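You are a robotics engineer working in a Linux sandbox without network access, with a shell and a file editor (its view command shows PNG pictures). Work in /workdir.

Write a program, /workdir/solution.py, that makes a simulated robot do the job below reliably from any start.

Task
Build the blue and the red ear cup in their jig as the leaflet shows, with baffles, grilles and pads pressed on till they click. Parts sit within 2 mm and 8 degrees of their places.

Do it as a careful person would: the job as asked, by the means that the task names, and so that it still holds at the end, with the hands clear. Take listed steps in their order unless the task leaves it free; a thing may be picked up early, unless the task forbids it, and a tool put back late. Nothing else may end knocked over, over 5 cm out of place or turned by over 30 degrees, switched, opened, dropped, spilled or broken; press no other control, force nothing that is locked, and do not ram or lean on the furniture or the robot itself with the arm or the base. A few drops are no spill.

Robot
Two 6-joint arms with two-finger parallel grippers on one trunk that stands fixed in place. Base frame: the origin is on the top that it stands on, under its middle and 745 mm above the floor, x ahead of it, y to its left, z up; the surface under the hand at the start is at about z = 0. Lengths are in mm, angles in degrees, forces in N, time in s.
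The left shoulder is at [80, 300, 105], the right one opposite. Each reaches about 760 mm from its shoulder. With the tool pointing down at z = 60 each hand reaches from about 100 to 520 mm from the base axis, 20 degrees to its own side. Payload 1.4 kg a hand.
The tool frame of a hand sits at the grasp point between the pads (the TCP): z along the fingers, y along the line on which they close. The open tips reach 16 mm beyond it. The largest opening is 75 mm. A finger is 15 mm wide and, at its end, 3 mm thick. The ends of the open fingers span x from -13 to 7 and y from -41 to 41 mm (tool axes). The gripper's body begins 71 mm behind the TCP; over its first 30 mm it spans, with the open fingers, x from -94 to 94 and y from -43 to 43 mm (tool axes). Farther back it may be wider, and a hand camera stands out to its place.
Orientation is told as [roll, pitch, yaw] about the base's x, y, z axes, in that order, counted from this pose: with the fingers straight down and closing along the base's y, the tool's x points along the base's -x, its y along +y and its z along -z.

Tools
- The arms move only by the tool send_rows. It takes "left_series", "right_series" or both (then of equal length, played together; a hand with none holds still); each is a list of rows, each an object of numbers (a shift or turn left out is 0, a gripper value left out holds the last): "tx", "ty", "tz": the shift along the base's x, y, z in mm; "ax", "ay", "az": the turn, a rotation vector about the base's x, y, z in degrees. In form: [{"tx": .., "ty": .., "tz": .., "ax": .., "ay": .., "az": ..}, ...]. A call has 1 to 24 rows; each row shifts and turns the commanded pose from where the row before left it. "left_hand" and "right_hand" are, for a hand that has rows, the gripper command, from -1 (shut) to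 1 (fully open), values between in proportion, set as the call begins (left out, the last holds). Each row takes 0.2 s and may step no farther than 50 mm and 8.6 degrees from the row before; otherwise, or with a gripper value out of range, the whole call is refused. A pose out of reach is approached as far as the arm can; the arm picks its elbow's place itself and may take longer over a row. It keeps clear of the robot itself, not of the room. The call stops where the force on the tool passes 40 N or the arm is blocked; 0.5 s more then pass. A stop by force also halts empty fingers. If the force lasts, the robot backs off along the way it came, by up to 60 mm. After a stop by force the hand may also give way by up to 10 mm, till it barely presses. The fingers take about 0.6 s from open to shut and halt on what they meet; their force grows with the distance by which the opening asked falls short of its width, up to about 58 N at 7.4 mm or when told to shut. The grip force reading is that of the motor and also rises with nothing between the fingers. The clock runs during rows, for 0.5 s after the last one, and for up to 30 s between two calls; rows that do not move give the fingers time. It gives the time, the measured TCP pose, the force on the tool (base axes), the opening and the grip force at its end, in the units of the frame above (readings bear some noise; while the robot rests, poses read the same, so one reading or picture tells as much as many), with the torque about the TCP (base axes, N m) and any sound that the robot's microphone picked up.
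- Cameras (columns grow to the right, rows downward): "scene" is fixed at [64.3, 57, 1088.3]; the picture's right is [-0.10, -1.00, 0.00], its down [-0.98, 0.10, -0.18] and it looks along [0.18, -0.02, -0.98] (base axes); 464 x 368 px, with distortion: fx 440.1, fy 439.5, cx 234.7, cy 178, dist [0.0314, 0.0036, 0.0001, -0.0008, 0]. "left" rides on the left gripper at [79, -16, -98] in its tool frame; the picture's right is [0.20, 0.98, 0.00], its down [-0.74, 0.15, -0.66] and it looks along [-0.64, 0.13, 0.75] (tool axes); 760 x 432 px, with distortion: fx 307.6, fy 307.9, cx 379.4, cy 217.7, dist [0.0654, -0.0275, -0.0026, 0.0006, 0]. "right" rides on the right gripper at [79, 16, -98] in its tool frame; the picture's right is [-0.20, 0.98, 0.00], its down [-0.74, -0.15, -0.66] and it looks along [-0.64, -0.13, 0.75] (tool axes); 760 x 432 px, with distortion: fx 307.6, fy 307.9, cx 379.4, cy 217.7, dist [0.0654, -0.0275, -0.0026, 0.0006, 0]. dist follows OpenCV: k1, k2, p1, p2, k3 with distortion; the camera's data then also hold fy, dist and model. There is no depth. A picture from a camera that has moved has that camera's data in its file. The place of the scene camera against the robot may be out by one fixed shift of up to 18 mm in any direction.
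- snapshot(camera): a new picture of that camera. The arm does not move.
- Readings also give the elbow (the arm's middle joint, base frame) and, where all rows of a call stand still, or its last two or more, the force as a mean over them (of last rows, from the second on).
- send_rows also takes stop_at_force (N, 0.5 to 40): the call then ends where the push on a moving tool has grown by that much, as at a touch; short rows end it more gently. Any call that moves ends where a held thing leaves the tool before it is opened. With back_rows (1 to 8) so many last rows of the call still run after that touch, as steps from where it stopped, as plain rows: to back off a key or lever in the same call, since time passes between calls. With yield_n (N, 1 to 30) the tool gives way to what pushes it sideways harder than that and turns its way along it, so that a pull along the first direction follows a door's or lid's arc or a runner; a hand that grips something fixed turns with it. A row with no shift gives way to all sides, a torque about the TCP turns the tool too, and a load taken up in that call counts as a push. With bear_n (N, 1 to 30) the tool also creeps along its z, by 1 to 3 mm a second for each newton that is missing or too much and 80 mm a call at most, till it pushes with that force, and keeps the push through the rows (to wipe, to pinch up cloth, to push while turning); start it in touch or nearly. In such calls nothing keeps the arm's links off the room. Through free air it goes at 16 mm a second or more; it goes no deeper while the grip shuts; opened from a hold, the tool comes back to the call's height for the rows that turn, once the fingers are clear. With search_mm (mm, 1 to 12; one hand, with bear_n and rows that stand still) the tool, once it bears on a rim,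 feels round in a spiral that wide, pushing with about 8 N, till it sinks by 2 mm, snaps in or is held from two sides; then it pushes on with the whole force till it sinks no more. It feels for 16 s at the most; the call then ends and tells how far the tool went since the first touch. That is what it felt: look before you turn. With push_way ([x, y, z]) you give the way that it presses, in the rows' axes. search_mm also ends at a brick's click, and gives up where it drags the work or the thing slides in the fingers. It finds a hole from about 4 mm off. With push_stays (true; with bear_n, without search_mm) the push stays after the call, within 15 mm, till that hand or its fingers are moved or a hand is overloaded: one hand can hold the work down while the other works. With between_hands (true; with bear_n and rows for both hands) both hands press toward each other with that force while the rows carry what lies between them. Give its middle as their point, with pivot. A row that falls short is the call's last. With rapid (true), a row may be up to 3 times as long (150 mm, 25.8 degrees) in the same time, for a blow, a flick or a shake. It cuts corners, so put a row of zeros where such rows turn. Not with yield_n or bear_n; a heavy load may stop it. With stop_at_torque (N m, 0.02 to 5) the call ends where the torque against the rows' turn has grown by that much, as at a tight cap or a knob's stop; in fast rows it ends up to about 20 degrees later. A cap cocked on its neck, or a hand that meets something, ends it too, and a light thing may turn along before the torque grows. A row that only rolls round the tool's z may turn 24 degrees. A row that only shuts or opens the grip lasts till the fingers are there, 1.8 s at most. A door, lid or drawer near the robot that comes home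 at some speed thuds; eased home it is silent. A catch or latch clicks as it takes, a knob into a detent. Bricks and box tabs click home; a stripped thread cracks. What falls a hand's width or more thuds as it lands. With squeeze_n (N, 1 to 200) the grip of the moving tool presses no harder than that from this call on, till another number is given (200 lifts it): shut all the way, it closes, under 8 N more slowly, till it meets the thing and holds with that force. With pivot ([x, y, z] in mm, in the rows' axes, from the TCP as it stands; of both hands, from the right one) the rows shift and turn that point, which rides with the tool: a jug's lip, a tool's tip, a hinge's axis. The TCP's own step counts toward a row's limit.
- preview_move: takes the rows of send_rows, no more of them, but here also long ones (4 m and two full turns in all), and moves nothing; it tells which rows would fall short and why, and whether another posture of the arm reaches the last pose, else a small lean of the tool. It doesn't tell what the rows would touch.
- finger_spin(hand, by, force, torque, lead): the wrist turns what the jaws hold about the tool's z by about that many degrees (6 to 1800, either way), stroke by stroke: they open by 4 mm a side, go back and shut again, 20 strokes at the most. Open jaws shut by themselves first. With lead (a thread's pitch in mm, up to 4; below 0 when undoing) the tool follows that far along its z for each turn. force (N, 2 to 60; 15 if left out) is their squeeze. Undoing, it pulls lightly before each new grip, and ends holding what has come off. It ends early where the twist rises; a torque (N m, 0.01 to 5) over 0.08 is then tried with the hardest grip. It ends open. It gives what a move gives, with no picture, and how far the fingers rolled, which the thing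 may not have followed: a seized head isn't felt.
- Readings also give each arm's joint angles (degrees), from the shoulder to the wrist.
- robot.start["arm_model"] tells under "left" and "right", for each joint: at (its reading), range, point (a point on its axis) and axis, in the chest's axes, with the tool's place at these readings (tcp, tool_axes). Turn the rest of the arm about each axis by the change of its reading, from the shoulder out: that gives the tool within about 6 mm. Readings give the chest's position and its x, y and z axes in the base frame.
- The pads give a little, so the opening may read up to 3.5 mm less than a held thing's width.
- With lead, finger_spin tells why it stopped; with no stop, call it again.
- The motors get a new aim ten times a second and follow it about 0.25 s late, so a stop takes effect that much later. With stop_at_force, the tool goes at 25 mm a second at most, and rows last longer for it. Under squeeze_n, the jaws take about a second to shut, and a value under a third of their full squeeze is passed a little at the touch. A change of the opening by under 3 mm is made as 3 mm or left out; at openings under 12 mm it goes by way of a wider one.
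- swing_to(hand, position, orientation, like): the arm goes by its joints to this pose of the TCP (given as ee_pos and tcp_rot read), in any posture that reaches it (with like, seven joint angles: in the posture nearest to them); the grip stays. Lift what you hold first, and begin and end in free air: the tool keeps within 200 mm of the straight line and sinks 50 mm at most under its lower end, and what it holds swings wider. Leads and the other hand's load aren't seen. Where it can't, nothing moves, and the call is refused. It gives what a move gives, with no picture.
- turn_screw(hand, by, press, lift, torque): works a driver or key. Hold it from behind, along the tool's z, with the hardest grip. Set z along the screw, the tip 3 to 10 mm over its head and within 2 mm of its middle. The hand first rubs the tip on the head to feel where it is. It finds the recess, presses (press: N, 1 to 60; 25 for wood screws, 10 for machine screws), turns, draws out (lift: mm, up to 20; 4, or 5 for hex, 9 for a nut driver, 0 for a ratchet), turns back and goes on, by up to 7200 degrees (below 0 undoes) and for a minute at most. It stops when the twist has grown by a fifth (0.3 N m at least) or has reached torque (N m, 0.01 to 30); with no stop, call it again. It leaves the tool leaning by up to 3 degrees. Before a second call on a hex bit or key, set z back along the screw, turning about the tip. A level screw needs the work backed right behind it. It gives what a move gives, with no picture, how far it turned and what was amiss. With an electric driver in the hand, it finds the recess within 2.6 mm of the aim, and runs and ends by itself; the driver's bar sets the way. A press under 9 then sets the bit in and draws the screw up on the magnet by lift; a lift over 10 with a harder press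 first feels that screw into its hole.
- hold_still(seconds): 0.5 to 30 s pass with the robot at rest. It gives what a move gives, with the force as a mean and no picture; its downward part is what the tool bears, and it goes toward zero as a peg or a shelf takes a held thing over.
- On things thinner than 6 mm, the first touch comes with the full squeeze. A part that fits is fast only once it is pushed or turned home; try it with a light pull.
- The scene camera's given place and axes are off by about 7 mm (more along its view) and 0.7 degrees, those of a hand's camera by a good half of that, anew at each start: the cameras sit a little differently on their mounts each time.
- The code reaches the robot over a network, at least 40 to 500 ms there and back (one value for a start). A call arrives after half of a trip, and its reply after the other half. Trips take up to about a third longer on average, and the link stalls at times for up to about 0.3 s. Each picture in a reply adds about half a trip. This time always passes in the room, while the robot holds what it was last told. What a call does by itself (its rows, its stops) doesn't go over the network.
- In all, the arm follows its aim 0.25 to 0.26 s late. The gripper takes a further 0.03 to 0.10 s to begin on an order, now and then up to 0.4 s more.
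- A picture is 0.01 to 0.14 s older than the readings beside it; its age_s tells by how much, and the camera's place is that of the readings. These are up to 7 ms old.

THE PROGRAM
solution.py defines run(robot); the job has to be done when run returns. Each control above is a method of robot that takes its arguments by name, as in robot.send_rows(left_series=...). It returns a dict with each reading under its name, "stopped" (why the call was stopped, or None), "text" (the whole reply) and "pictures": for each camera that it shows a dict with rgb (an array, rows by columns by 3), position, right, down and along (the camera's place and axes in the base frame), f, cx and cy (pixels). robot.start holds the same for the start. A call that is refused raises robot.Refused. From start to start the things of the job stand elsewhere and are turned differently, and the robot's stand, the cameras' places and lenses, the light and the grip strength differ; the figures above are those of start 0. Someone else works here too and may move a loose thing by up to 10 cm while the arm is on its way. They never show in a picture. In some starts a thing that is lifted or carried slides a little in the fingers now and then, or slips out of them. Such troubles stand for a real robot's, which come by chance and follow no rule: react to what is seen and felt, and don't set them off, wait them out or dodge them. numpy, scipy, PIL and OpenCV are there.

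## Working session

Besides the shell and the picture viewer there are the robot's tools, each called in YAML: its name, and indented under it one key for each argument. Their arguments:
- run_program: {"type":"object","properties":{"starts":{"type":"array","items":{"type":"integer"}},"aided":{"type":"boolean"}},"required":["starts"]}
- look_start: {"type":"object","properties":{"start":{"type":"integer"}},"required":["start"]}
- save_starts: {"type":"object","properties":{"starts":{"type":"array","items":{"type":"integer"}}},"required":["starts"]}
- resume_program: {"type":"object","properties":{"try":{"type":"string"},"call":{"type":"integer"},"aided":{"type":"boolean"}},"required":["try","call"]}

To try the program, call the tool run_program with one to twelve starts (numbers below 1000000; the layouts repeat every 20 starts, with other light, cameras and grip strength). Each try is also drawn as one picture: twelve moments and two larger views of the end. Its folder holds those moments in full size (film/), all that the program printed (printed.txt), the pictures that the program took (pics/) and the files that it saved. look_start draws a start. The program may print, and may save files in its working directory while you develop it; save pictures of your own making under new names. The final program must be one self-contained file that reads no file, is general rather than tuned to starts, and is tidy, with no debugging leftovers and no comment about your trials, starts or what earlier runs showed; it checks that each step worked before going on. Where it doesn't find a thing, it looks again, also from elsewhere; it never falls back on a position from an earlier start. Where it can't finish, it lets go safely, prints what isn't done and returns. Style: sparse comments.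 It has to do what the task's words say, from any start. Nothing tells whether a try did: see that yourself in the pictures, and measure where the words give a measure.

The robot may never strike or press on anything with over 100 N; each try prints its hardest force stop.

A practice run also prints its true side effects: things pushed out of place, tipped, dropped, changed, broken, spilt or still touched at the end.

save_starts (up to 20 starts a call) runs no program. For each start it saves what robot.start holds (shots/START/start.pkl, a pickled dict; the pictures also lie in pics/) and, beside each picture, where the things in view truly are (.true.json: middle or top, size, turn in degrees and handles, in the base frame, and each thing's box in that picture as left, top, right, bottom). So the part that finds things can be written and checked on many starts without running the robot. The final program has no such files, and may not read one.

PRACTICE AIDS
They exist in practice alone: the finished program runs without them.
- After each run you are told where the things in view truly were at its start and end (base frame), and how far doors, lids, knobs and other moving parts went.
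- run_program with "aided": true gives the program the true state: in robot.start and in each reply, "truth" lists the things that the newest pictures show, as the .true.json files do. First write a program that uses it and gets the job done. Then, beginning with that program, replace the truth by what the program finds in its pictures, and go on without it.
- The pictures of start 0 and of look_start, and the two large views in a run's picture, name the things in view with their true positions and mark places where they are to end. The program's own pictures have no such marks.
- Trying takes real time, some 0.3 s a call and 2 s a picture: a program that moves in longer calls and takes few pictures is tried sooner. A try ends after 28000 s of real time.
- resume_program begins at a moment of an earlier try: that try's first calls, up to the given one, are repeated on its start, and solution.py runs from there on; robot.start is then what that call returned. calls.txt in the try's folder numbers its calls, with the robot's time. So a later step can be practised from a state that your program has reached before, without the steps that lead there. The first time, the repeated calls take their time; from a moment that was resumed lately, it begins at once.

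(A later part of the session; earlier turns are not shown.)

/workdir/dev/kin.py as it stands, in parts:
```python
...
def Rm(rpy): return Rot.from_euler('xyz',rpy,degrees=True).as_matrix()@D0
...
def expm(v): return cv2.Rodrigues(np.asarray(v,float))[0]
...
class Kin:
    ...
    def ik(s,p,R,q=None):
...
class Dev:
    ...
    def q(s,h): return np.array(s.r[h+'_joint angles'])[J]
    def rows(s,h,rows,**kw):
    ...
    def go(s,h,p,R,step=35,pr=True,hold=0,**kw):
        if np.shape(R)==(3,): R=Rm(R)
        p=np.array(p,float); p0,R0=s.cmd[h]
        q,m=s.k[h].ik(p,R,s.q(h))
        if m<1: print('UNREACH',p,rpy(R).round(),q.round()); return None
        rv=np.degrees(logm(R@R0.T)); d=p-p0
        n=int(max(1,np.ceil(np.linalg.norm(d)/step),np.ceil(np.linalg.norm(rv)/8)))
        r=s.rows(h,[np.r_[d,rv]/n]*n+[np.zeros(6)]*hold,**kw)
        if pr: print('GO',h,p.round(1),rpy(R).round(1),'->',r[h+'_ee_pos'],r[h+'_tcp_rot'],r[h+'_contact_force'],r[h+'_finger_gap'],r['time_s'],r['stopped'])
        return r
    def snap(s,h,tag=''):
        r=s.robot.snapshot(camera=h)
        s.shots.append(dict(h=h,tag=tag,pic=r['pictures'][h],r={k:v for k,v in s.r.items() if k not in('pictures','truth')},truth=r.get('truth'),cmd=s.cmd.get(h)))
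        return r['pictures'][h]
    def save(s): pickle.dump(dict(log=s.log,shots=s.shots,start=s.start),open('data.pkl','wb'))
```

View /tmp/a.png

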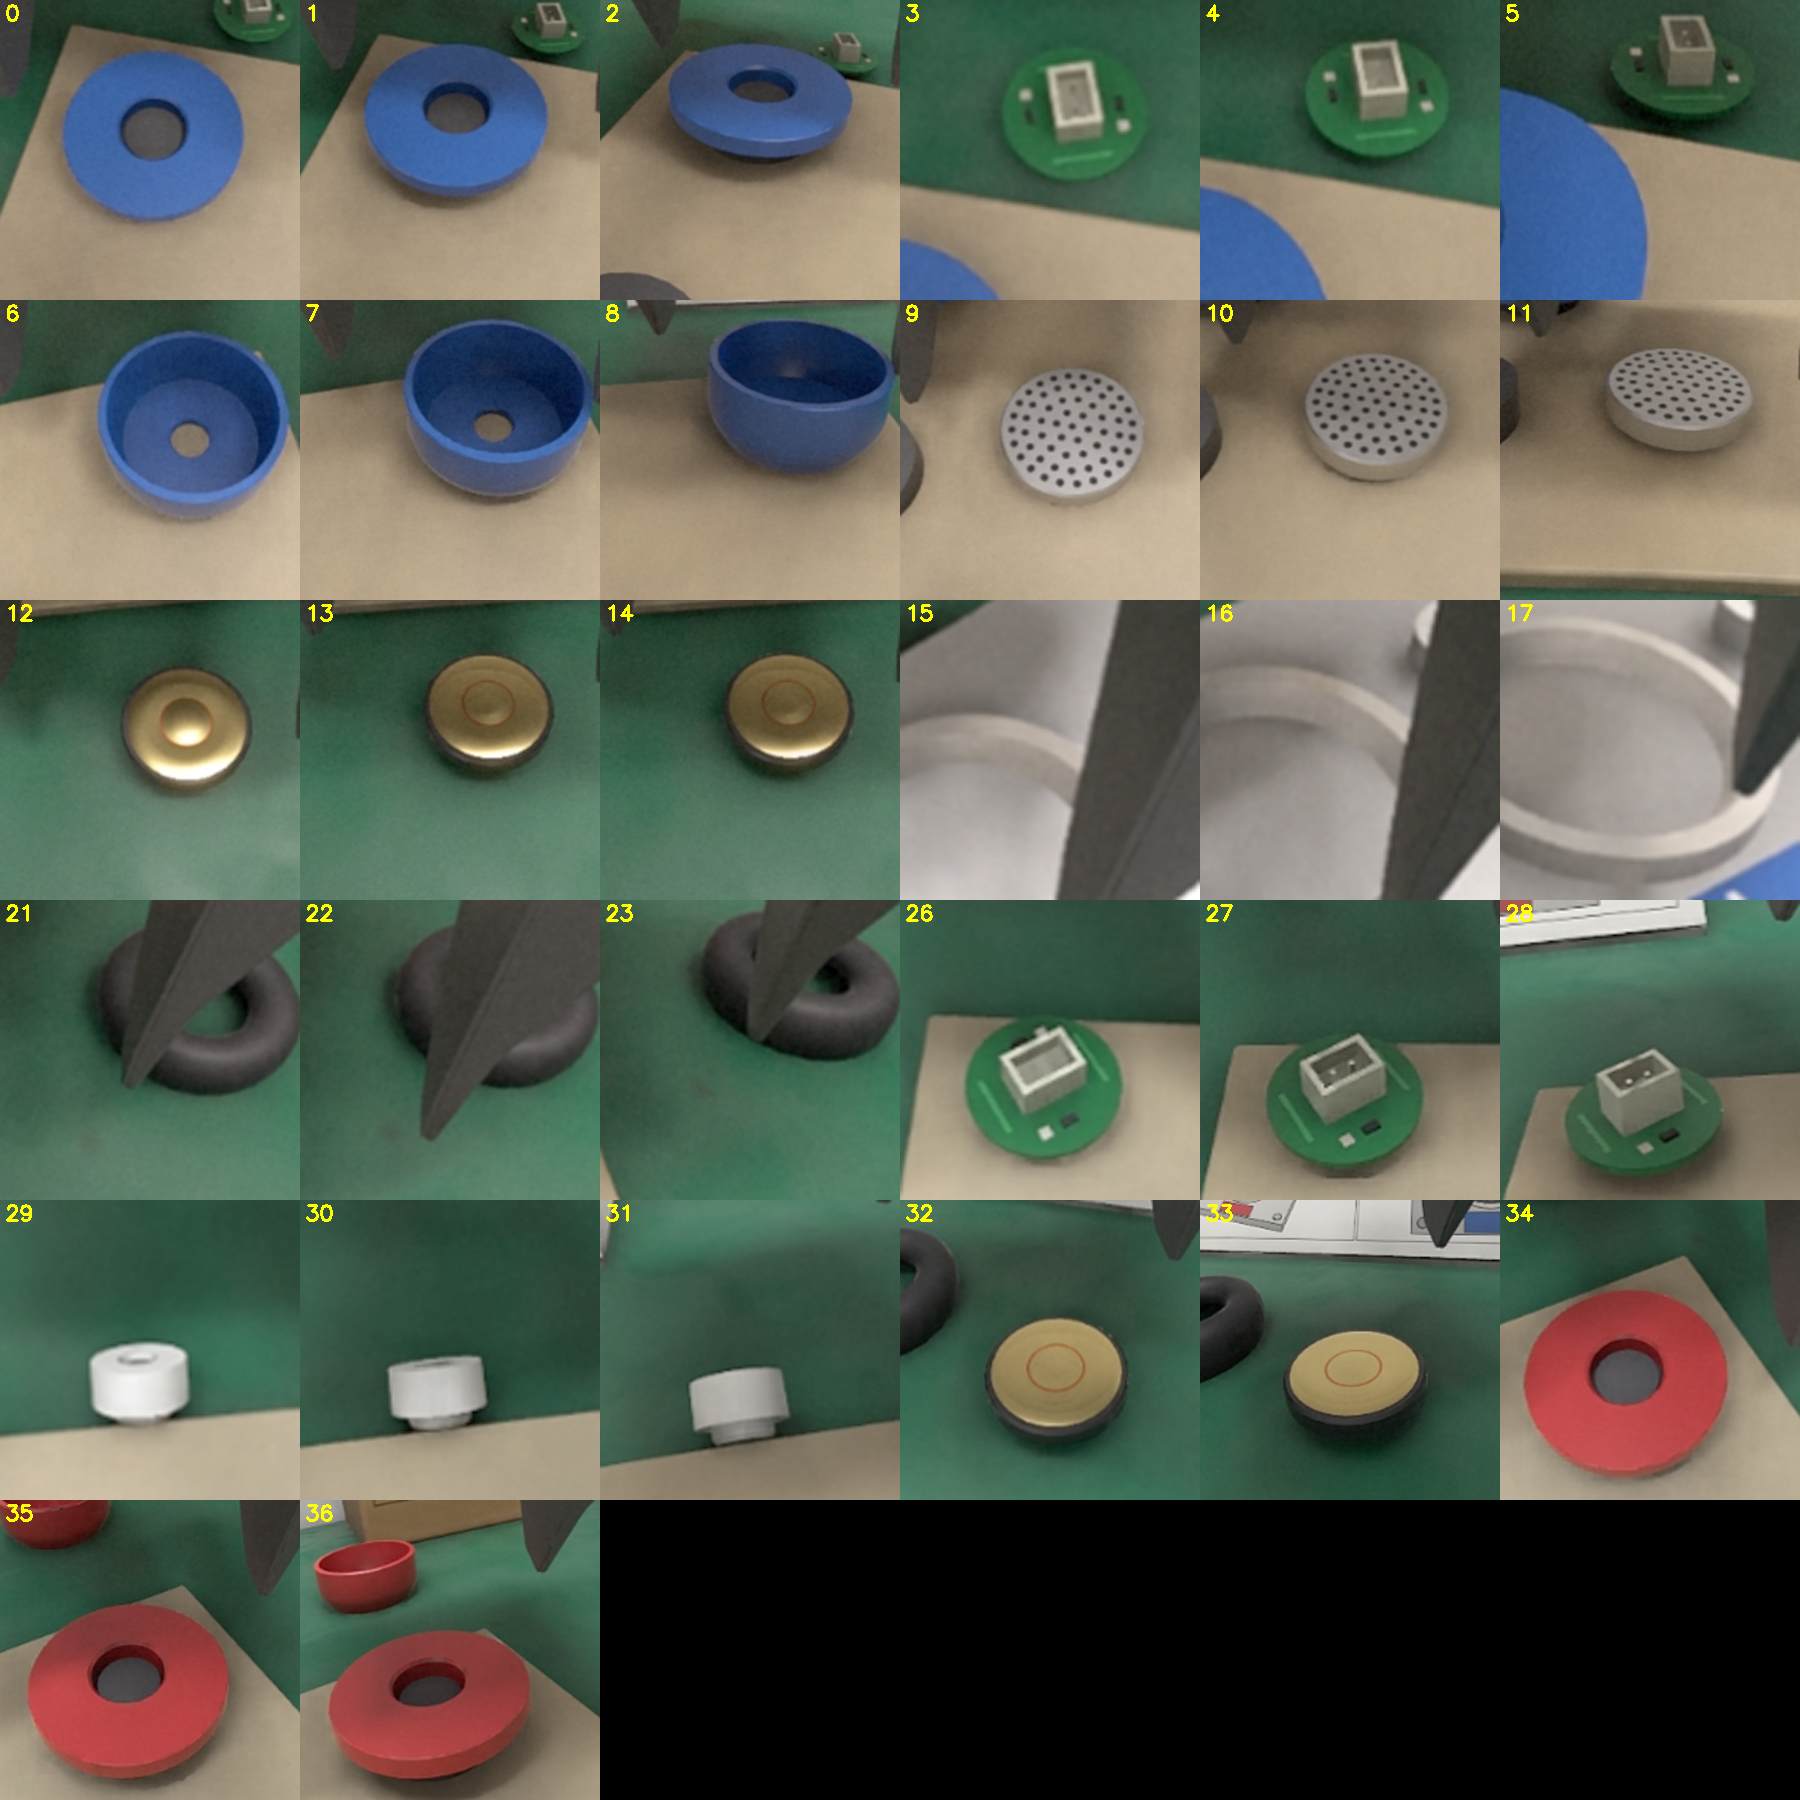

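```bash
cd /workdir/dev; python3 - <<'E'
import re
s=open('kin.py').read()
s=s.replace("""        r=s.rows(h,[np.r_[d,rv]/n]*n+""","""        pv=s.robot.preview_move(**{h+'_series':[dict(zip(('tx','ty','tz','ax','ay','az'),map(float,np.r_[d,rv]/n)))]*n})
        if pr==2: print('PREVIEW',pv)
        if 'short' in pv['text'] and 'row' in pv['text'] and 'short by' in pv['text']:
            print('SKIP',p.round(),pv['text'][:150]); return None
        r=s.rows(h,[np.r_[d,rv]/n]*n+""")
open('kin.py','w').write(s)
E
cd ..; cat > solution.py <<'E'
import sys; sys.path.insert(0,'/workdir/dev')
from kin import *
def run(robot):
    d=Dev(robot)
    rng=np.random.default_rng(1)
    d.snap('left','home');d.snap('right','home')
    T=[t for t in robot.start['truth'] if t['name']=='baffle ring']
    jig=np.array([T[0]['centre'][0]-100,T[0]['centre'][1]-345 if T[0]['centre'][1]>0 else T[0]['centre'][1]+345,8])
    for h,s in (('left',1),('right',-1)):
        d.go(h,[330,200*s,120],[0,-10,-20*s],pr=2 if s==1 else 0)
        n=0
        for it in range(3000):
            p=jig+rng.uniform([-110,-110,65],[140,110,190]); p[1]+=60*s
            v=p[:2]-[60,300*s]; yaw=np.degrees(np.arctan2(v[1],v[0]))
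            R=expm([0,0,np.radians(yaw)])@Rm([rng.uniform(-15,15),rng.uniform(-30,15),0])@expm([0,0,np.radians(rng.uniform(-80,80))])
            if d.k[h].ik(p,R,d.q(h))[1]<4: continue
            c=p+R@[79,-16*s,-98]; al=R@[-.64,.13*s,.75]; dn=R@[-.74,.15*s,-.66]; rt=np.cross(dn,al)
            w=jig-c; u=380+308*(w@rt)/(w@al); vv=218+308*(w@dn)/(w@al)
            if not(w@al>0 and 200<u<560 and 40<vv<150): continue
            if d.go(h,p,R,pr=False,hold=1) is None: continue
            d.snap(h,'jig'); n+=1
            if n>=28: break
        d.go(h,[330,200*s,120],[0,-10,-20*s],pr=0)
        d.go(h,[380,320*s,120],[0,-10,0],pr=0)
    for p,r in (([450,-150,150],[0,-30,10]),([520,-160,200],[0,-40,10]),([525,-150,235],[0,-45,10]),([520,-150,255],[0,-55,10]),([500,-130,200],[0,-55,10])):
        if d.go('right',p,r,right_hand=-1): d.snap('right','leaf')
    d.save()
E
```

```text
(no output)
```

run_program:
  starts: [0,4]
  aided: true

```text
start 0: the program ran to its end; ended at 206 s after 197 calls; force stops 0; side effects: none; picture: runs/006_start0/film.png
truly, at the start (base frame, mm): cup shell middle [413.0, 142.0, 18.0], turned -28.0 degrees; lamp lens middle [306.0, -36.0, 13.0], turned -8.0 degrees; round lamp board middle [463.0, 285.0, 7.0], turned 18.0 degrees; speaker driver middle [220.0, 249.0, 6.0], turned 97.0 degrees; cup shell middle [524.0, -395.0, 12.0], turned 29.0 degrees; lamp lens middle [448.0, -256.0, 8.0], turned 19.0 degrees; round lamp board middle [423.0, -203.0, 13.0], turned -57.0 degrees; speaker driver middle [431.0, -46.0, 6.0], turned -120.0 degrees; baffle ring middle [399.0, 310.0, 18.0], turned -90.0 degrees; speaker grille middle [328.0, 250.0, 11.0], turned -102.0 degrees; ear pad middle [445.0,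 28.0, 8.0], turned -92.0 degrees; baffle ring middle [399.0, -380.0, 18.0], turned -90.0 degrees; speaker grille middle [373.0, -276.0, 10.0], turned -75.0 degrees; ear pad middle [420.0, -128.0, 8.0], turned 64.0 degrees; small pad carton middle [657.0, 445.0, 50.0], turned -92.0 degrees; small driver carton middle [657.0, -505.0, 50.0], turned -95.0 degrees
truly, at the end (base frame, mm): cup shell middle [413.0, 142.0, 18.0], turned -28.0 degrees; lamp lens middle [306.0, -36.0, 13.0], turned -8.0 degrees; round lamp board middle [463.0, 285.0, 7.0], turned 18.0 degrees; speaker driver middle [220.0, 249.0, 6.0], turned 97.0 degrees; cup shell middle [524.0, -395.0, 12.0], turned 29.0 degrees; lamp lens middle [448.0, -256.0, 8.0], turned 19.0 degrees; round lamp board middle [423.0, -203.0, 13.0], turned -57.0 degrees; speaker driver middle [431.0, -46.0, 6.0], turned -120.0 degrees; baffle ring middle [399.0, 310.0, 18.0], turned -90.0 degrees; speaker grille middle [328.0, 250.0, 11.0], turned -102.0 degrees; ear pad middle [445.0, 28.0, 8.0], turned -92.0 degrees; baffle ring middle [399.0, -380.0, 18.0], turned -90.0 degrees; speaker grille middle [373.0, -276.0, 10.0], turned -75.0 degrees; ear pad middle [420.0, -128.0, 8.0], turned 64.0 degrees; leaflet middle [620.0, -7.0, 133.0], turned -88.0 degrees; small pad carton middle [657.0, 445.0, 50.0], turned -92.0 degrees
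'size': [40.0, 40.0, 12.0], 'yaw': 97.0, 'tilt': 0, 'foot_top_z': [0.0, 12.0]}, {'name': 'cup shell', 'centre': [524.0, -395.0, 12.0], 'size': [56.0, 56.0, 24.0], 'yaw': 29.0, 'tilt': 0, 'foot_top_z': [0.0, 24.0]}, {'name': 'lamp lens', 'centre': [448.0, -256.0, 8.0], 'size': [18.0, 18.0, 11.0], 'yaw': 19.0, 'tilt': 43, 'foot_top_z': [-4.0, 19.0]}, {'name': 'round lamp board', 'centre': [423.0, -203.0, 13.0], 'size': [30.0, 30.0, 14.0], 'yaw': -57.0, 'tilt': 0, 'foot_top_z': [6.0, 20.0]}, {'name': 'speaker driver', 'centre': [431.0, -46.0, 6.0], 'size': [40.0, 40.0, 12.0], 'yaw': -120.0, 'tilt': 0, 'foot_top_z': [0.0, 12.0]}, {'name': 'baffle ring', 'centre': [399.0, 310.0, 18.0], 'size': [56.0, 56.0, 8.0], 'yaw': -90.0, 'tilt': 0, 'foot_top_z': [14.0, 22.0]}, {'name': 'speaker grille', 'centre': [328.0, 250.0, 11.0], 'size': [45.0, 45.0, 8.0], 'yaw': -102.0, 'tilt': 4, 'foot_top_z': [6.0, 17.0]}, {'name': 'ear pad', 'centre': [445.0, 28.0, 8.0], 'size': [58.0, 58.0, 17.0], 'yaw': -92.0, 'tilt': 0, 'foot_top_z': [0.0, 17.0]}, {'name': 'baffle ring', 'centre': [399.0, -380.0, 18.0], 'size': [56.0, 56.0, 8.0], 'yaw': -90.0, 'tilt': 0, 'foot_top_z': [14.0, 22.0]}, {'name': 'speaker grille', 'centre': [373.0, -276.0, 10.0], 'size': [45.0, 45.0, 8.0], 'yaw': -75.0, 'tilt': 0, 'foot_top_z': [6.0, 14.0]}, {'name': 'ear pad', 'centre': [420.0, -128.0, 8.0], 'size': [58.0, 58.0, 17.0], 'yaw': 64.0, 'tilt': 0, 'foot_top_z': [0.0, 17.0]}, {'name': 'small pad carton', 'centre': [657.0, 445.0, 50.0], 'size': [180.0, 130.0, 100.0], 'yaw': -92.0, 'tilt': 0, 'foot_top_z': [0.0, 100.0]}, {'name': 'small driver carton', 'centre': [657.0, -505.0, 50.0], 'size': [180.0, 130.0, 100.0], 'yaw': -95.0, 'tilt': 0, 'foot_top_z': [0.0, 100.0]}], 'pictures': {}}
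GO left [330. 200. 120.] [  0. -10. -20.] -> [328.9, 197.6, 118.7] [-0.7, -8.7, -19.5] [5.2, -2.0, 3.0] 74.9 2.5 None
GO right [ 450. -150.  150.] [  0. -30.  10.] -> [439.2, -151.3, 152.7] [0.2, -28.5, 10.8] [-6.4, -2.2, -4.0] 0.0 198.3 None
GO right [ 520. -160.  200.] [ -0. -40.  10.] -> [512.4, -161.9, 205.3] [0.3, -39.6, 8.9] [-8.0, -2.1, -4.9] 0.0 200.3 None
GO right [ 525. -150.  235.] [  0. -45.  10.] -> [522.5, -152.4, 237.1] [0.8, -44.6, 9.3] [-4.5, -2.8, -4.9] 0.0 202.0 None
GO right [ 520. -150.  255.] [  0. -55.  10.] -> [518.6, -151.0, 254.5] [0.9, -53.5, 8.9] [6.4, 1.7, 4.9] 0.0 203.7 None
GO right [ 500. -130.  200.] [  0. -55.  10.] -> [494.4, -131.2, 187.9] [-1.3, -51.2, 11.9] [7.2, 2.9, 2.8] 0.0 205.4 None

start 4: the program ran to its end; ended at 228 s after 198 calls; force stops 0; side effects: none; picture: runs/006_start4/film.png
truly, at the start (base frame, mm): cup shell middle [419.0, 285.0, 18.0], turned -146.0 degrees; lamp lens middle [195.0, 476.0, 5.0], turned -136.0 degrees; round lamp board middle [359.0, 100.0, 7.0], turned 154.0 degrees; speaker driver middle [426.0, 79.0, 6.0], turned 145.0 degrees; cup shell middle [505.0, -350.0, 12.0], turned 104.0 degrees; lamp lens middle [273.0, -152.0, 11.0], turned 136.0 degrees; round lamp board middle [399.0, 3.0, 7.0], turned -69.0 degrees; speaker driver middle [360.0, -133.0, 12.0], turned 147.0 degrees; baffle ring middle [399.0, 411.0, 18.0], turned -87.0 degrees; speaker grille middle [317.0, 415.0, 16.0], turned -90.0 degrees; ear pad middle [424.0, 169.0, 8.0], turned -165.0 degrees; baffle ring middle [399.0, -280.0, 18.0], turned -90.0 degrees; speaker grille middle [347.0, -212.0, 10.0], turned -85.0 degrees; ear pad middle [174.0, -283.0, 8.0], turned -88.0 degrees; small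 driver carton middle [657.0, -405.0, 50.0], turned -95.0 degrees; leaflet middle [613.0, -43.0, 133.0], turned -86.0 degrees
truly, at the end (base frame, mm): cup shell middle [419.0, 285.0, 18.0], turned -146.0 degrees; lamp lens middle [195.0, 476.0, 5.0], turned -136.0 degrees; round lamp board middle [359.0, 100.0, 7.0], turned 154.0 degrees; speaker driver middle [426.0, 79.0, 6.0], turned 145.0 degrees; cup shell middle [505.0, -350.0, 12.0], turned 104.0 degrees; lamp lens middle [273.0, -152.0, 11.0], turned 136.0 degrees; round lamp board middle [399.0, 3.0, 7.0], turned -69.0 degrees; speaker driver middle [360.0, -133.0, 12.0], turned 147.0 degrees; baffle ring middle [399.0, 411.0, 18.0], turned -87.0 degrees; speaker grille middle [317.0, 415.0, 16.0], turned -90.0 degrees; ear pad middle [424.0, 169.0, 8.0], turned -165.0 degrees; baffle ring middle [399.0, -280.0, 18.0], turned -90.0 degrees; speaker grille middle [347.0, -212.0, 10.0], turned -85.0 degrees; ear pad middle [174.0, -283.0, 8.0], turned -88.0 degrees; leaflet middle [613.0, -43.0, 133.0], turned -86.0 degrees; small driver carton middle [657.0, -405.0, 50.0], turned -95.0 degrees
w': 104.0, 'tilt': 0, 'foot_top_z': [0.0, 24.0]}, {'name': 'lamp lens', 'centre': [273.0, -152.0, 11.0], 'size': [18.0, 18.0, 11.0], 'yaw': 136.0, 'tilt': 0, 'foot_top_z': [6.0, 17.0]}, {'name': 'round lamp board', 'centre': [399.0, 3.0, 7.0], 'size': [30.0, 30.0, 14.0], 'yaw': -69.0, 'tilt': 0, 'foot_top_z': [0.0, 14.0]}, {'name': 'speaker driver', 'centre': [360.0, -133.0, 12.0], 'size': [40.0, 40.0, 12.0], 'yaw': 147.0, 'tilt': 0, 'foot_top_z': [6.0, 18.0]}, {'name': 'baffle ring', 'centre': [399.0, 411.0, 18.0], 'size': [56.0, 56.0, 8.0], 'yaw': -87.0, 'tilt': 0, 'foot_top_z': [14.0, 22.0]}, {'name': 'speaker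 grille', 'centre': [317.0, 415.0, 16.0], 'size': [45.0, 45.0, 8.0], 'yaw': -90.0, 'tilt': 0, 'foot_top_z': [12.0, 19.0]}, {'name': 'ear pad', 'centre': [424.0, 169.0, 8.0], 'size': [58.0, 58.0, 17.0], 'yaw': -165.0, 'tilt': 0, 'foot_top_z': [0.0, 17.0]}, {'name': 'baffle ring', 'centre': [399.0, -280.0, 18.0], 'size': [56.0, 56.0, 8.0], 'yaw': -90.0, 'tilt': 0, 'foot_top_z': [14.0, 22.0]}, {'name': 'speaker grille', 'centre': [347.0, -212.0, 10.0], 'size': [45.0, 45.0, 8.0], 'yaw': -85.0, 'tilt': 0, 'foot_top_z': [6.0, 14.0]}, {'name': 'ear pad', 'centre': [174.0, -283.0, 8.0], 'size': [58.0, 58.0, 17.0], 'yaw': -88.0, 'tilt': 0, 'foot_top_z': [0.0, 17.0]}, {'name': 'small driver carton', 'centre': [657.0, -405.0, 50.0], 'size': [180.0, 130.0, 100.0], 'yaw': -95.0, 'tilt': 0, 'foot_top_z': [0.0, 100.0]}, {'name': 'leaflet', 'centre': [613.0, -43.0, 133.0], 'size': [420.0, 193.0, 265.0], 'yaw': -86.0, 'tilt': 0, 'foot_top_z': [0.0, 265.0]}], 'pictures': {}}
GO left [330. 200. 120.] [  0. -10. -20.] -> [328.1, 199.6, 118.1] [-1.0, -8.5, -19.7] [4.6, -1.3, 3.2] 75.1 2.9 None
SKIP [361.  86. 180.] right hand would fall short: row 7, 9 (row 7: joint 4 at its end (1 is at the shoulder); short by 5.0 mm and 4.0 degrees; another posture of the arm r
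GO right [ 450. -150.  150.] [  0. -30.  10.] -> [441.4, -150.1, 145.5] [0.6, -28.9, 11.1] [-6.1, -3.3, -3.2] 0.0 218.1 None
GO right [ 520. -160.  200.] [ -0. -40.  10.] -> [513.5, -159.2, 200.8] [0.4, -39.8, 9.4] [-8.1, -1.9, -3.4] 0.0 220.4 None
GO right [ 525. -150.  235.] [  0. -45.  10.] -> [522.4, -151.4, 227.5] [0.6, -44.1, 9.9] [-3.5, -2.2, -3.9] 0.0 222.6 None
GO right [ 520. -150.  255.] [  0. -55.  10.] -> [517.7, -152.3, 246.3] [1.2, -52.8, 9.3] [5.8, 0.7, 4.0] 0.0 224.8 None
GO right [ 500. -130.  200.] [  0. -55.  10.] -> [494.9, -130.8, 181.1] [-1.1, -51.3, 12.2] [7.0, 2.3, 1.3] 0.0 226.9 None
```

```bash
cd /workdir/dev; grep PREVIEW ../runs/006_start0/printed.txt | cut -c1-500; python3 - <<'E'
from kin import *
d=pickle.load(open('../runs/006_start0/data.pkl','rb'));e=pickle.load(open('../runs/006_start4/data.pkl','rb'))
L=[s['pic']['rgb'][::-1,::-1,::-1] for s in d['shots'] if s['tag']=='leaf'][1:]
cv2.imwrite('/tmp/a.png',np.vstack([np.hstack(L[:2]),np.hstack(L[2:4])]))
L=[d['shots'][i]['pic']['rgb'][:,:,::-1] for i in (3,8,35)]+[e['shots'][i]['pic']['rgb'][:,:,::-1] for i in (4,9,40)]
cv2.imwrite('/tmp/b.png',np.vstack([np.hstack(L[i:i+2]) for i in (0,2,4)]))
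E
```

```text
PREVIEW {'stopped': None, 'text': 'every row is in reach', 'every row is in reach': '', 'truth': [{'name': 'cup shell', 'centre': [413.0, 142.0, 18.0], 'size': [56.0, 56.0, 24.0], 'yaw': -28.0, 'tilt': 0, 'foot_top_z': [6.0, 30.0]}, {'name': 'lamp lens', 'centre': [306.0, -36.0, 13.0], 'size': [18.0, 18.0, 11.0], 'yaw': -8.0, 'tilt': 0, 'foot_top_z': [8.0, 19.0]}, {'name': 'round lamp board', 'centre': [463.0, 285.0, 7.0], 'size': [30.0, 30.0, 14.0], 'yaw': 18.0, 'tilt': 0, 'foot_top_z': [0.0, 1
```

View /tmp/a.png

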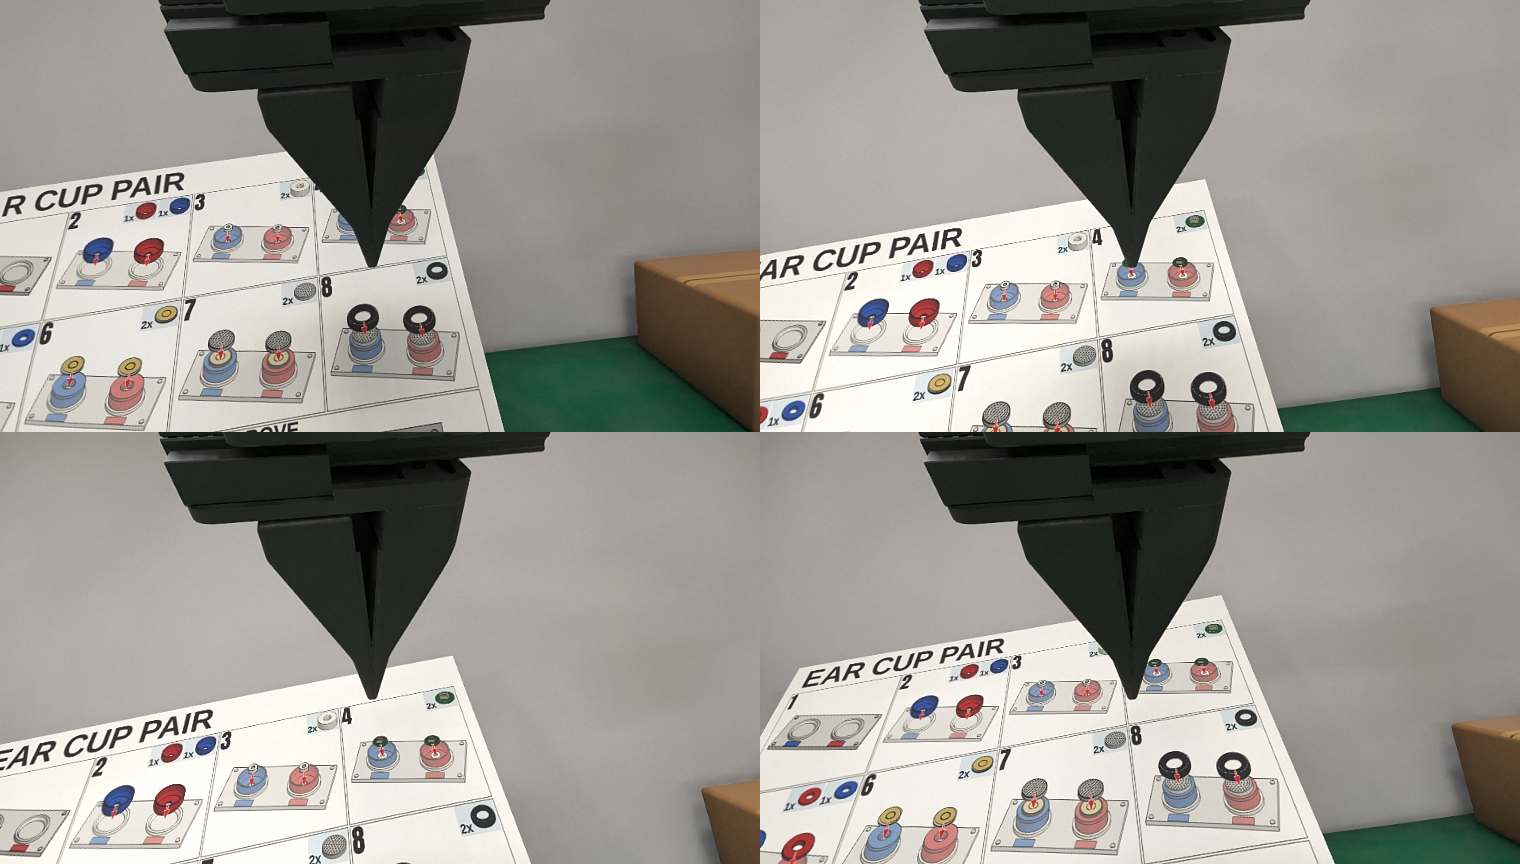

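View /tmp/b.png

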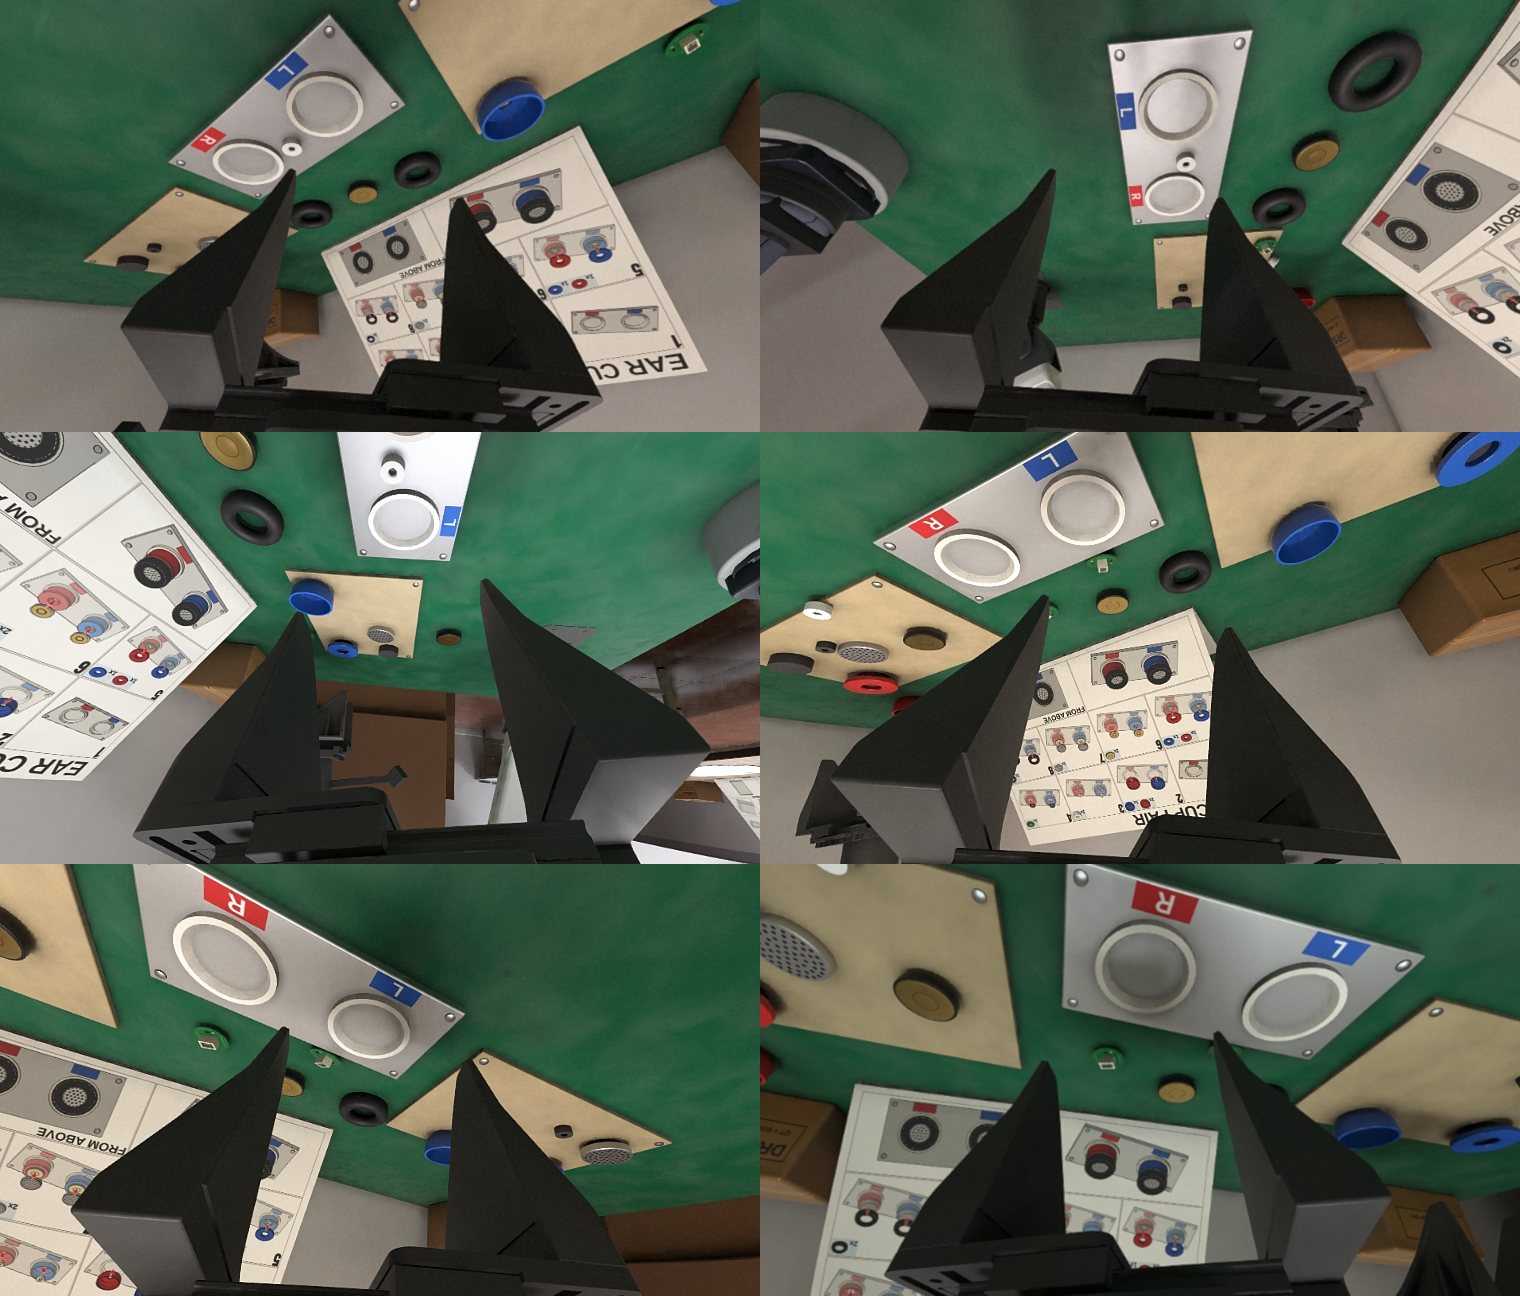

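```bash
cd /workdir/dev; cat > cam.py <<'E'
from kin import *
class Cam:
    def __init__(s,pic,R=None,t=None):
        s.rgb=pic['rgb']; s.f=np.array([pic['f'],pic['fy']]); s.c=np.array([pic['cx'],pic['cy']]); s.d=np.array(pic['dist'],float)
        u,_,v=np.linalg.svd(np.array([pic['right'],pic['down'],pic['along']]).T)
        s.R=u@v if R is None else R; s.t=np.array(pic['position'],float) if t is None else t
    def pc(s,Q):
        z=np.maximum(Q[...,2],1e-3); x=Q[...,0]/z; y=Q[...,1]/z; r=np.minimum(x*x+y*y,2.6); k1,k2,p1,p2,k3=s.d
        g=1+r*(k1+r*(k2+r*k3))
        return np.stack([x*g+2*p1*x*y+p2*(r+2*x*x),y*g+p1*(r+2*y*y)+2*p2*x*y],-1)*s.f+s.c
    def proj(s,P): return s.pc((P-s.t)@s.R)
    def rays(s,uv):
        K=np.array([[s.f[0],0,s.c[0]],[0,s.f[1],s.c[1]],[0,0,1]])
        n=cv2.undistortPointsIter(np.asarray(uv,float).reshape(-1,1,2),K,s.d,None,None,(3,30,1e-9))[:,0]
        return np.c_[n,np.ones(len(n))]@s.R.T
    def ortho(s,x0,x1,y0,y1,z,res):
        X,Y=np.meshgrid(np.arange(x1,x0,-res),np.arange(y1,y0,-res),indexing='ij')
        uv=s.proj(np.stack([X,Y,X*0+z],-1)).astype(np.float32)
        return cv2.remap(s.rgb,uv[...,0],uv[...,1],cv2.INTER_CUBIC)
E
python3 - <<'E'
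from cam import *
e=pickle.load(open('../runs/006_start4/data.pkl','rb'))
d=pickle.load(open('../runs/006_start0/data.pkl','rb'))
a=Cam(e['shots'][4]['pic']).ortho(230,380,-70,200,8,0.25)[:,:,::-1].copy()
for x in range(0,a.shape[1],40): cv2.line(a,(x,0),(x,12),(0,255,255))
for x in range(0,a.shape[0],40): cv2.line(a,(0,x),(12,x),(0,255,255))
s=[s for s in d['shots'] if s['tag']=='leaf'][3]['pic']['rgb'][::-1,::-1,::-1]
b=cv2.resize(s[240:360,205:475],(1080,480),interpolation=cv2.INTER_CUBIC)
cv2.imwrite('/tmp/a.png',np.vstack([a,b]))
E
```

```text
(no output)
```

View /tmp/a.png

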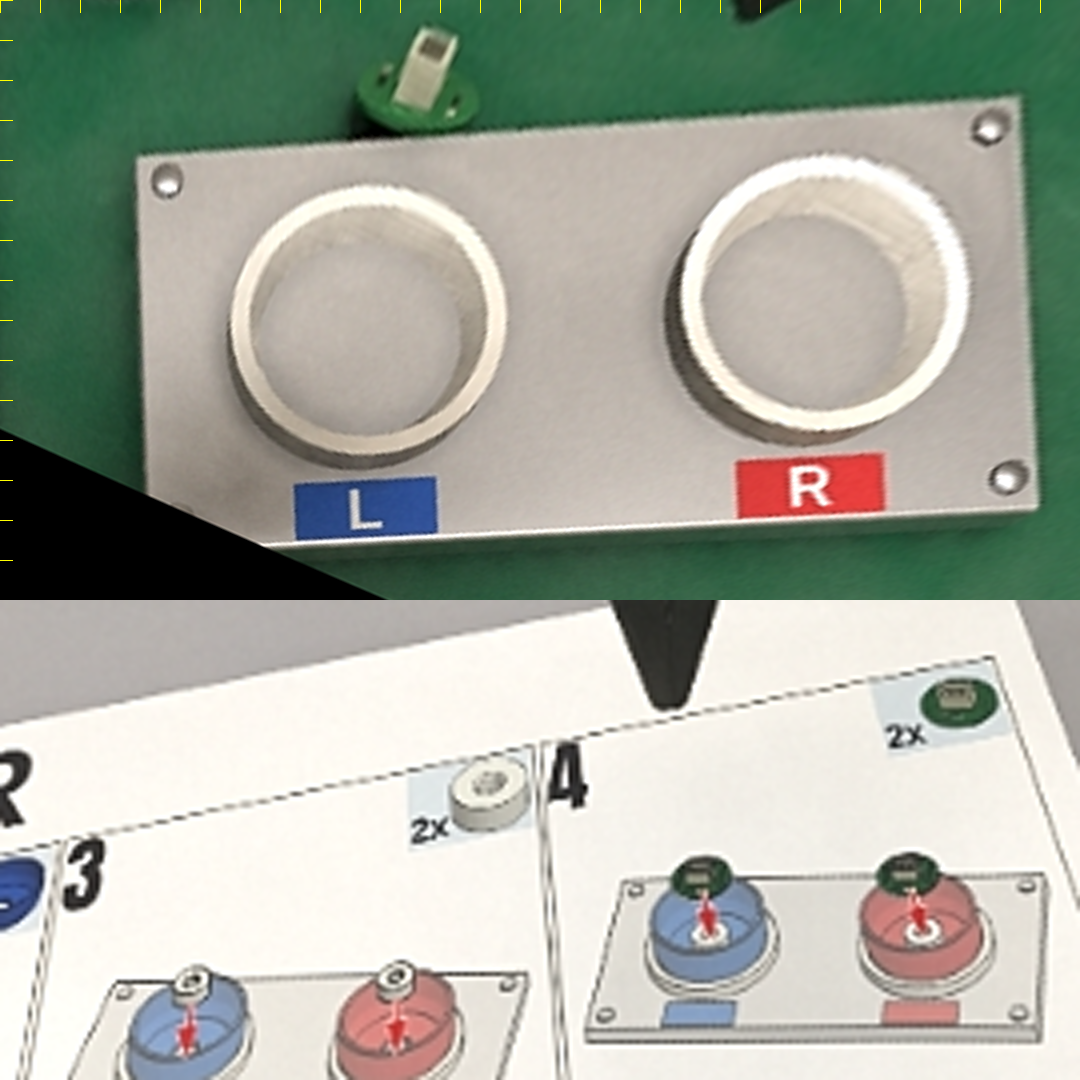

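```bash
cd /workdir/dev; cat > jigba.py <<'E'
from cam import *
from scipy.optimize import least_squares
from scipy.ndimage import gaussian_filter1d
np.set_printoptions(precision=2,suppress=True,linewidth=200)
G0=dict(W=50,L=110,ny=55,nx=0,ro=33,ri=29,rb=27,hh=6,l0=-48,l1=-34,lw=18,ly=55)
def jigpts(g,camj):
    P=[];T=[];I=[]
    def line(a,b,n,i):
        a=np.array(a,float);b=np.array(b,float);t=(np.arange(n)+.5)/n*.9+.05
        P.append(a+t[:,None]*(b-a));T.append(np.tile((b-a)/np.linalg.norm(b-a),(n,1)));I.append([i]*n)
    W,L=g['W'],g['L']
    c=[(W,L,0),(-W,L,0),(-W,-L,0),(W,-L,0)]
    for k in range(4): line(c[k],c[(k+1)%4],20 if k%2==0 else 40,0)
    for s in(1,-1):
        y=s*g['ly'];w=g['lw']
        c=[(g['l1'],y+w,0),(g['l0'],y+w,0),(g['l0'],y-w,0),(g['l1'],y-w,0)]
        for k in range(4): line(c[k],c[(k+1)%4],5 if k%2==0 else 10,1 if k!=1 else 5)
        a=np.arange(48)*2*np.pi/48; u=np.c_[np.cos(a),np.sin(a),0*a]; t=np.c_[-np.sin(a),np.cos(a),0*a]
        for i,(r,z) in enumerate(((g['ro'],g['hh']),(g['ri'],g['hh']),(g['rb'],0))):
            P.append(u*r+[g['nx'],s*g['ny'],z]);T.append(t if i==0 else -t);I.append([2+i]*48)
    return np.vstack(P),np.vstack(T),np.concatenate(I)
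def measure(cam,P,T,I,L):
    uv=cam.proj(P); t=cam.proj(P+T*.5)-uv; t/=np.linalg.norm(t,axis=1)[:,None]+1e-9; n=np.c_[-t[:,1],t[:,0]]
    s=np.arange(-L-2,L+2.01,.5)
    prof=0
    for k in(-1,0,1):
        X=(uv[:,None]+s[None,:,None]*n[:,None]+k*t[:,None]).astype(np.float32)
        prof=prof+cv2.remap(cam.rgb.astype(np.float32),X[...,0],X[...,1],cv2.INTER_CUBIC)/3
    g=gaussian_filter1d(prof,1.2,axis=1,order=1)*2
    # n points inward for ccw outlines seen from above?
    lum=g.mean(-1)
    sc=np.where((I==0)[:,None],g[...,[0,2]].mean(-1),np.where(np.isin(I,(1,5))[:,None],-g[...,1],np.where((I==4)[:,None],np.abs(lum),lum)))
    nin=np.sign(((cam.proj(P+np.cross([0,0,1],T)*.5)-uv)*n).sum(1))
    sc=np.where((I==4)[:,None],sc,sc*nin[:,None])
    sc[:,:4]=0;sc[:,-4:]=0
    k=np.argmax(sc*np.exp(-.5*(s/L/1.2)**2),1); r=np.arange(len(k)); k=np.clip(k,1,len(s)-2)
    for _ in range(2): k=np.clip(k+(sc[r,k+1]>sc[r,k]).astype(int)-(sc[r,k-1]>sc[r,k]),1,len(s)-2)
    a,b,c=sc[r,k-1],sc[r,k],sc[r,k+1]
    d=s[k]+.25*(a-c)/np.minimum(a-2*b+c,-1e-6)
    ok=(b>5)&(abs(d)<L)&(uv[:,0]>3)&(uv[:,0]<756)&(uv[:,1]>3)&(uv[:,1]<428)&(prof[r,np.clip(k-6,0,len(s)-1)].max(1)>55)&(prof[r,np.clip(k+6,0,len(s)-1)].max(1)>55)
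    return uv+d[:,None]*n,n,ok
def fitjig(pic,g,c0):
    cam=Cam(pic); cam.t=cam.t-c0
    P,T,I=jigpts(g,None)
    for L,use in((24,(0,)),(16,(0,1)),(8,(0,1)),(4,(0,1,2,3)),(2.5,(0,1,2,3)),(2,(0,1,2,3))):
        m,n,ok=measure(cam,P,T,I,L); ok&=np.isin(I,use)
        R0,t0=cam.R,cam.t
        def res(x):
            cam.R=expm(x[:3]/200)@R0; cam.t=t0+x[3:]
            return np.r_[((cam.proj(P[ok])-m[ok])*n[ok]).sum(1),x*.02]
        r=least_squares(res,np.zeros(6),loss='cauchy',f_scale=L/6); e=res(r.x)
    m,n,ok=measure(cam,P,T,I,2)
    return cam,(m,n,ok&(I!=5)),np.mean(abs(e)<.5),len(e)
def load(run):
    d=pickle.load(open(f'../runs/{run}/data.pkl','rb'))
    S=[s for s in d['shots'] if s['tag']=='jig']
    b=[t for t in S[0]['truth'] if t['name']=='baffle ring'][0]['centre']
    return d,S,np.array([b[0]-99,b[1]-345 if b[1]>0 else b[1]+345,8.])
if __name__=='__main__':
    import sys
    g=dict(G0); data=[load(r) for r in sys.argv[1:]]
    for it in range(3):
        F=[fitjig(s['pic'],g,c) for d,S,c in data for s in S]
        good=[f for f in F if f[2]>(.45,.6,.7)[it] and f[3]>200]; print(len(good),len(F),np.median([f[2] for f in F]))
        keys=[k for k in g if k!='ny']
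        for _ in range(4):
            A=np.zeros((len(keys),)*2);bb=np.zeros(len(keys))
            P=jigpts(g,None)[0]; dP=[jigpts({**g,k:g[k]+.01},None)[0] for k in keys]
            for cam,(m,n,ok),_,_ in good:
                f=lambda X:((cam.proj(X[ok])-m[ok])*n[ok]).sum(1)
                e=f(P); Jg=np.array([(f(x)-e)/.01 for x in dP]).T
                Jp=np.array([(f(P+np.cross(v,P)*1e-4)-e)/1e-4 for v in np.eye(3)]+[(f(P+v*.01)-e)/.01 for v in np.eye(3)]).T
                w=1/np.sqrt(1+(e/.4)**2); Jg*=w[:,None];Jp*=w[:,None];e=e*w
                Q=Jg-Jp@np.linalg.lstsq(Jp,Jg,rcond=None)[0]
                A+=Q.T@Q; bb-=Q.T@e
            dx=np.linalg.solve(A+np.eye(len(keys))*1e-3,bb)
            for k,x in zip(keys,dx): g[k]+=x
            break
        print({k:round(float(v),2) for k,v in g.items()})
    pickle.dump((g,[(f[0].R,f[0].t,f[2],f[3]) for f in F]),open('jigfit.pkl','wb'))
    print([(round(f[2],2),f[3]) for f in F][:56])
E
time python3 jigba.py 006_start0 006_start4 | sed 's/np.float64//g'
```

```text
57 112 0.6073623559539052
{'W': 51.24, 'L': 110.15, 'ny': 55.0, 'nx': -0.15, 'ro': 33.61, 'ri': 29.16, 'rb': 27.03, 'hh': 6.4, 'l0': -48.11, 'l1': -35.39, 'lw': 17.94, 'ly': 55.06}
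62 112 0.7870967741935484
{'W': 52.07, 'L': 110.27, 'ny': 55.0, 'nx': 0.01, 'ro': 33.81, 'ri': 29.23, 'rb': 26.94, 'hh': 6.66, 'l0': -47.94, 'l1': -36.06, 'lw': 17.94, 'ly': 55.12}
65 112 0.9115839384793154
{'W': 52.27, 'L': 110.33, 'ny': 55.0, 'nx': 0.01, 'ro': 33.85, 'ri': 29.25, 'rb': 26.76, 'hh': 6.76, 'l0': -48.05, 'l1': -36.22, 'lw': 17.94, 'ly': 55.14}
[((0.3), 119), ((0.54), 70), ((0.71), 65), ((0.82), 72), ((0.76), 87), ((0.79), 72), ((0.7), 80), ((0.51), 78), ((0.87), 75), ((0.58), 79), ((0.79), 118), ((0.76), 106), ((0.71), 77), ((0.65), 63), ((0.5), 140), ((0.75), 118), ((0.42), 128), ((0.46), 108), ((0.97), 296), ((0.76), 75), ((0.51), 74), ((0.47), 110), ((0.71), 73), ((0.64), 78), ((0.78), 36), ((0.84), 73), ((0.62), 66), ((0.56), 78), ((0.95), 264), ((0.97), 245), ((0.93), 177), ((0.99), 279), ((0.9), 298), ((0.98), 192), ((0.95), 260), ((0.94), 256), ((0.91), 306), ((0.92), 329), ((0.94), 202), ((0.92), 299), ((0.97), 251), ((0.93), 262), ((0.76), 66), ((0.94), 200), ((0.92), 189), ((0.88), 242), ((0.98), 264), ((0.89), 225), ((0.96), 243), ((0.95), 352), ((0.94), 223), ((0.96), 310), ((0.9), 266), ((0.77), 315), ((0.85), 285), ((0.92), 214)]
real	0m23.902s
user	0m23.894s
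sys	0m0.146s
```

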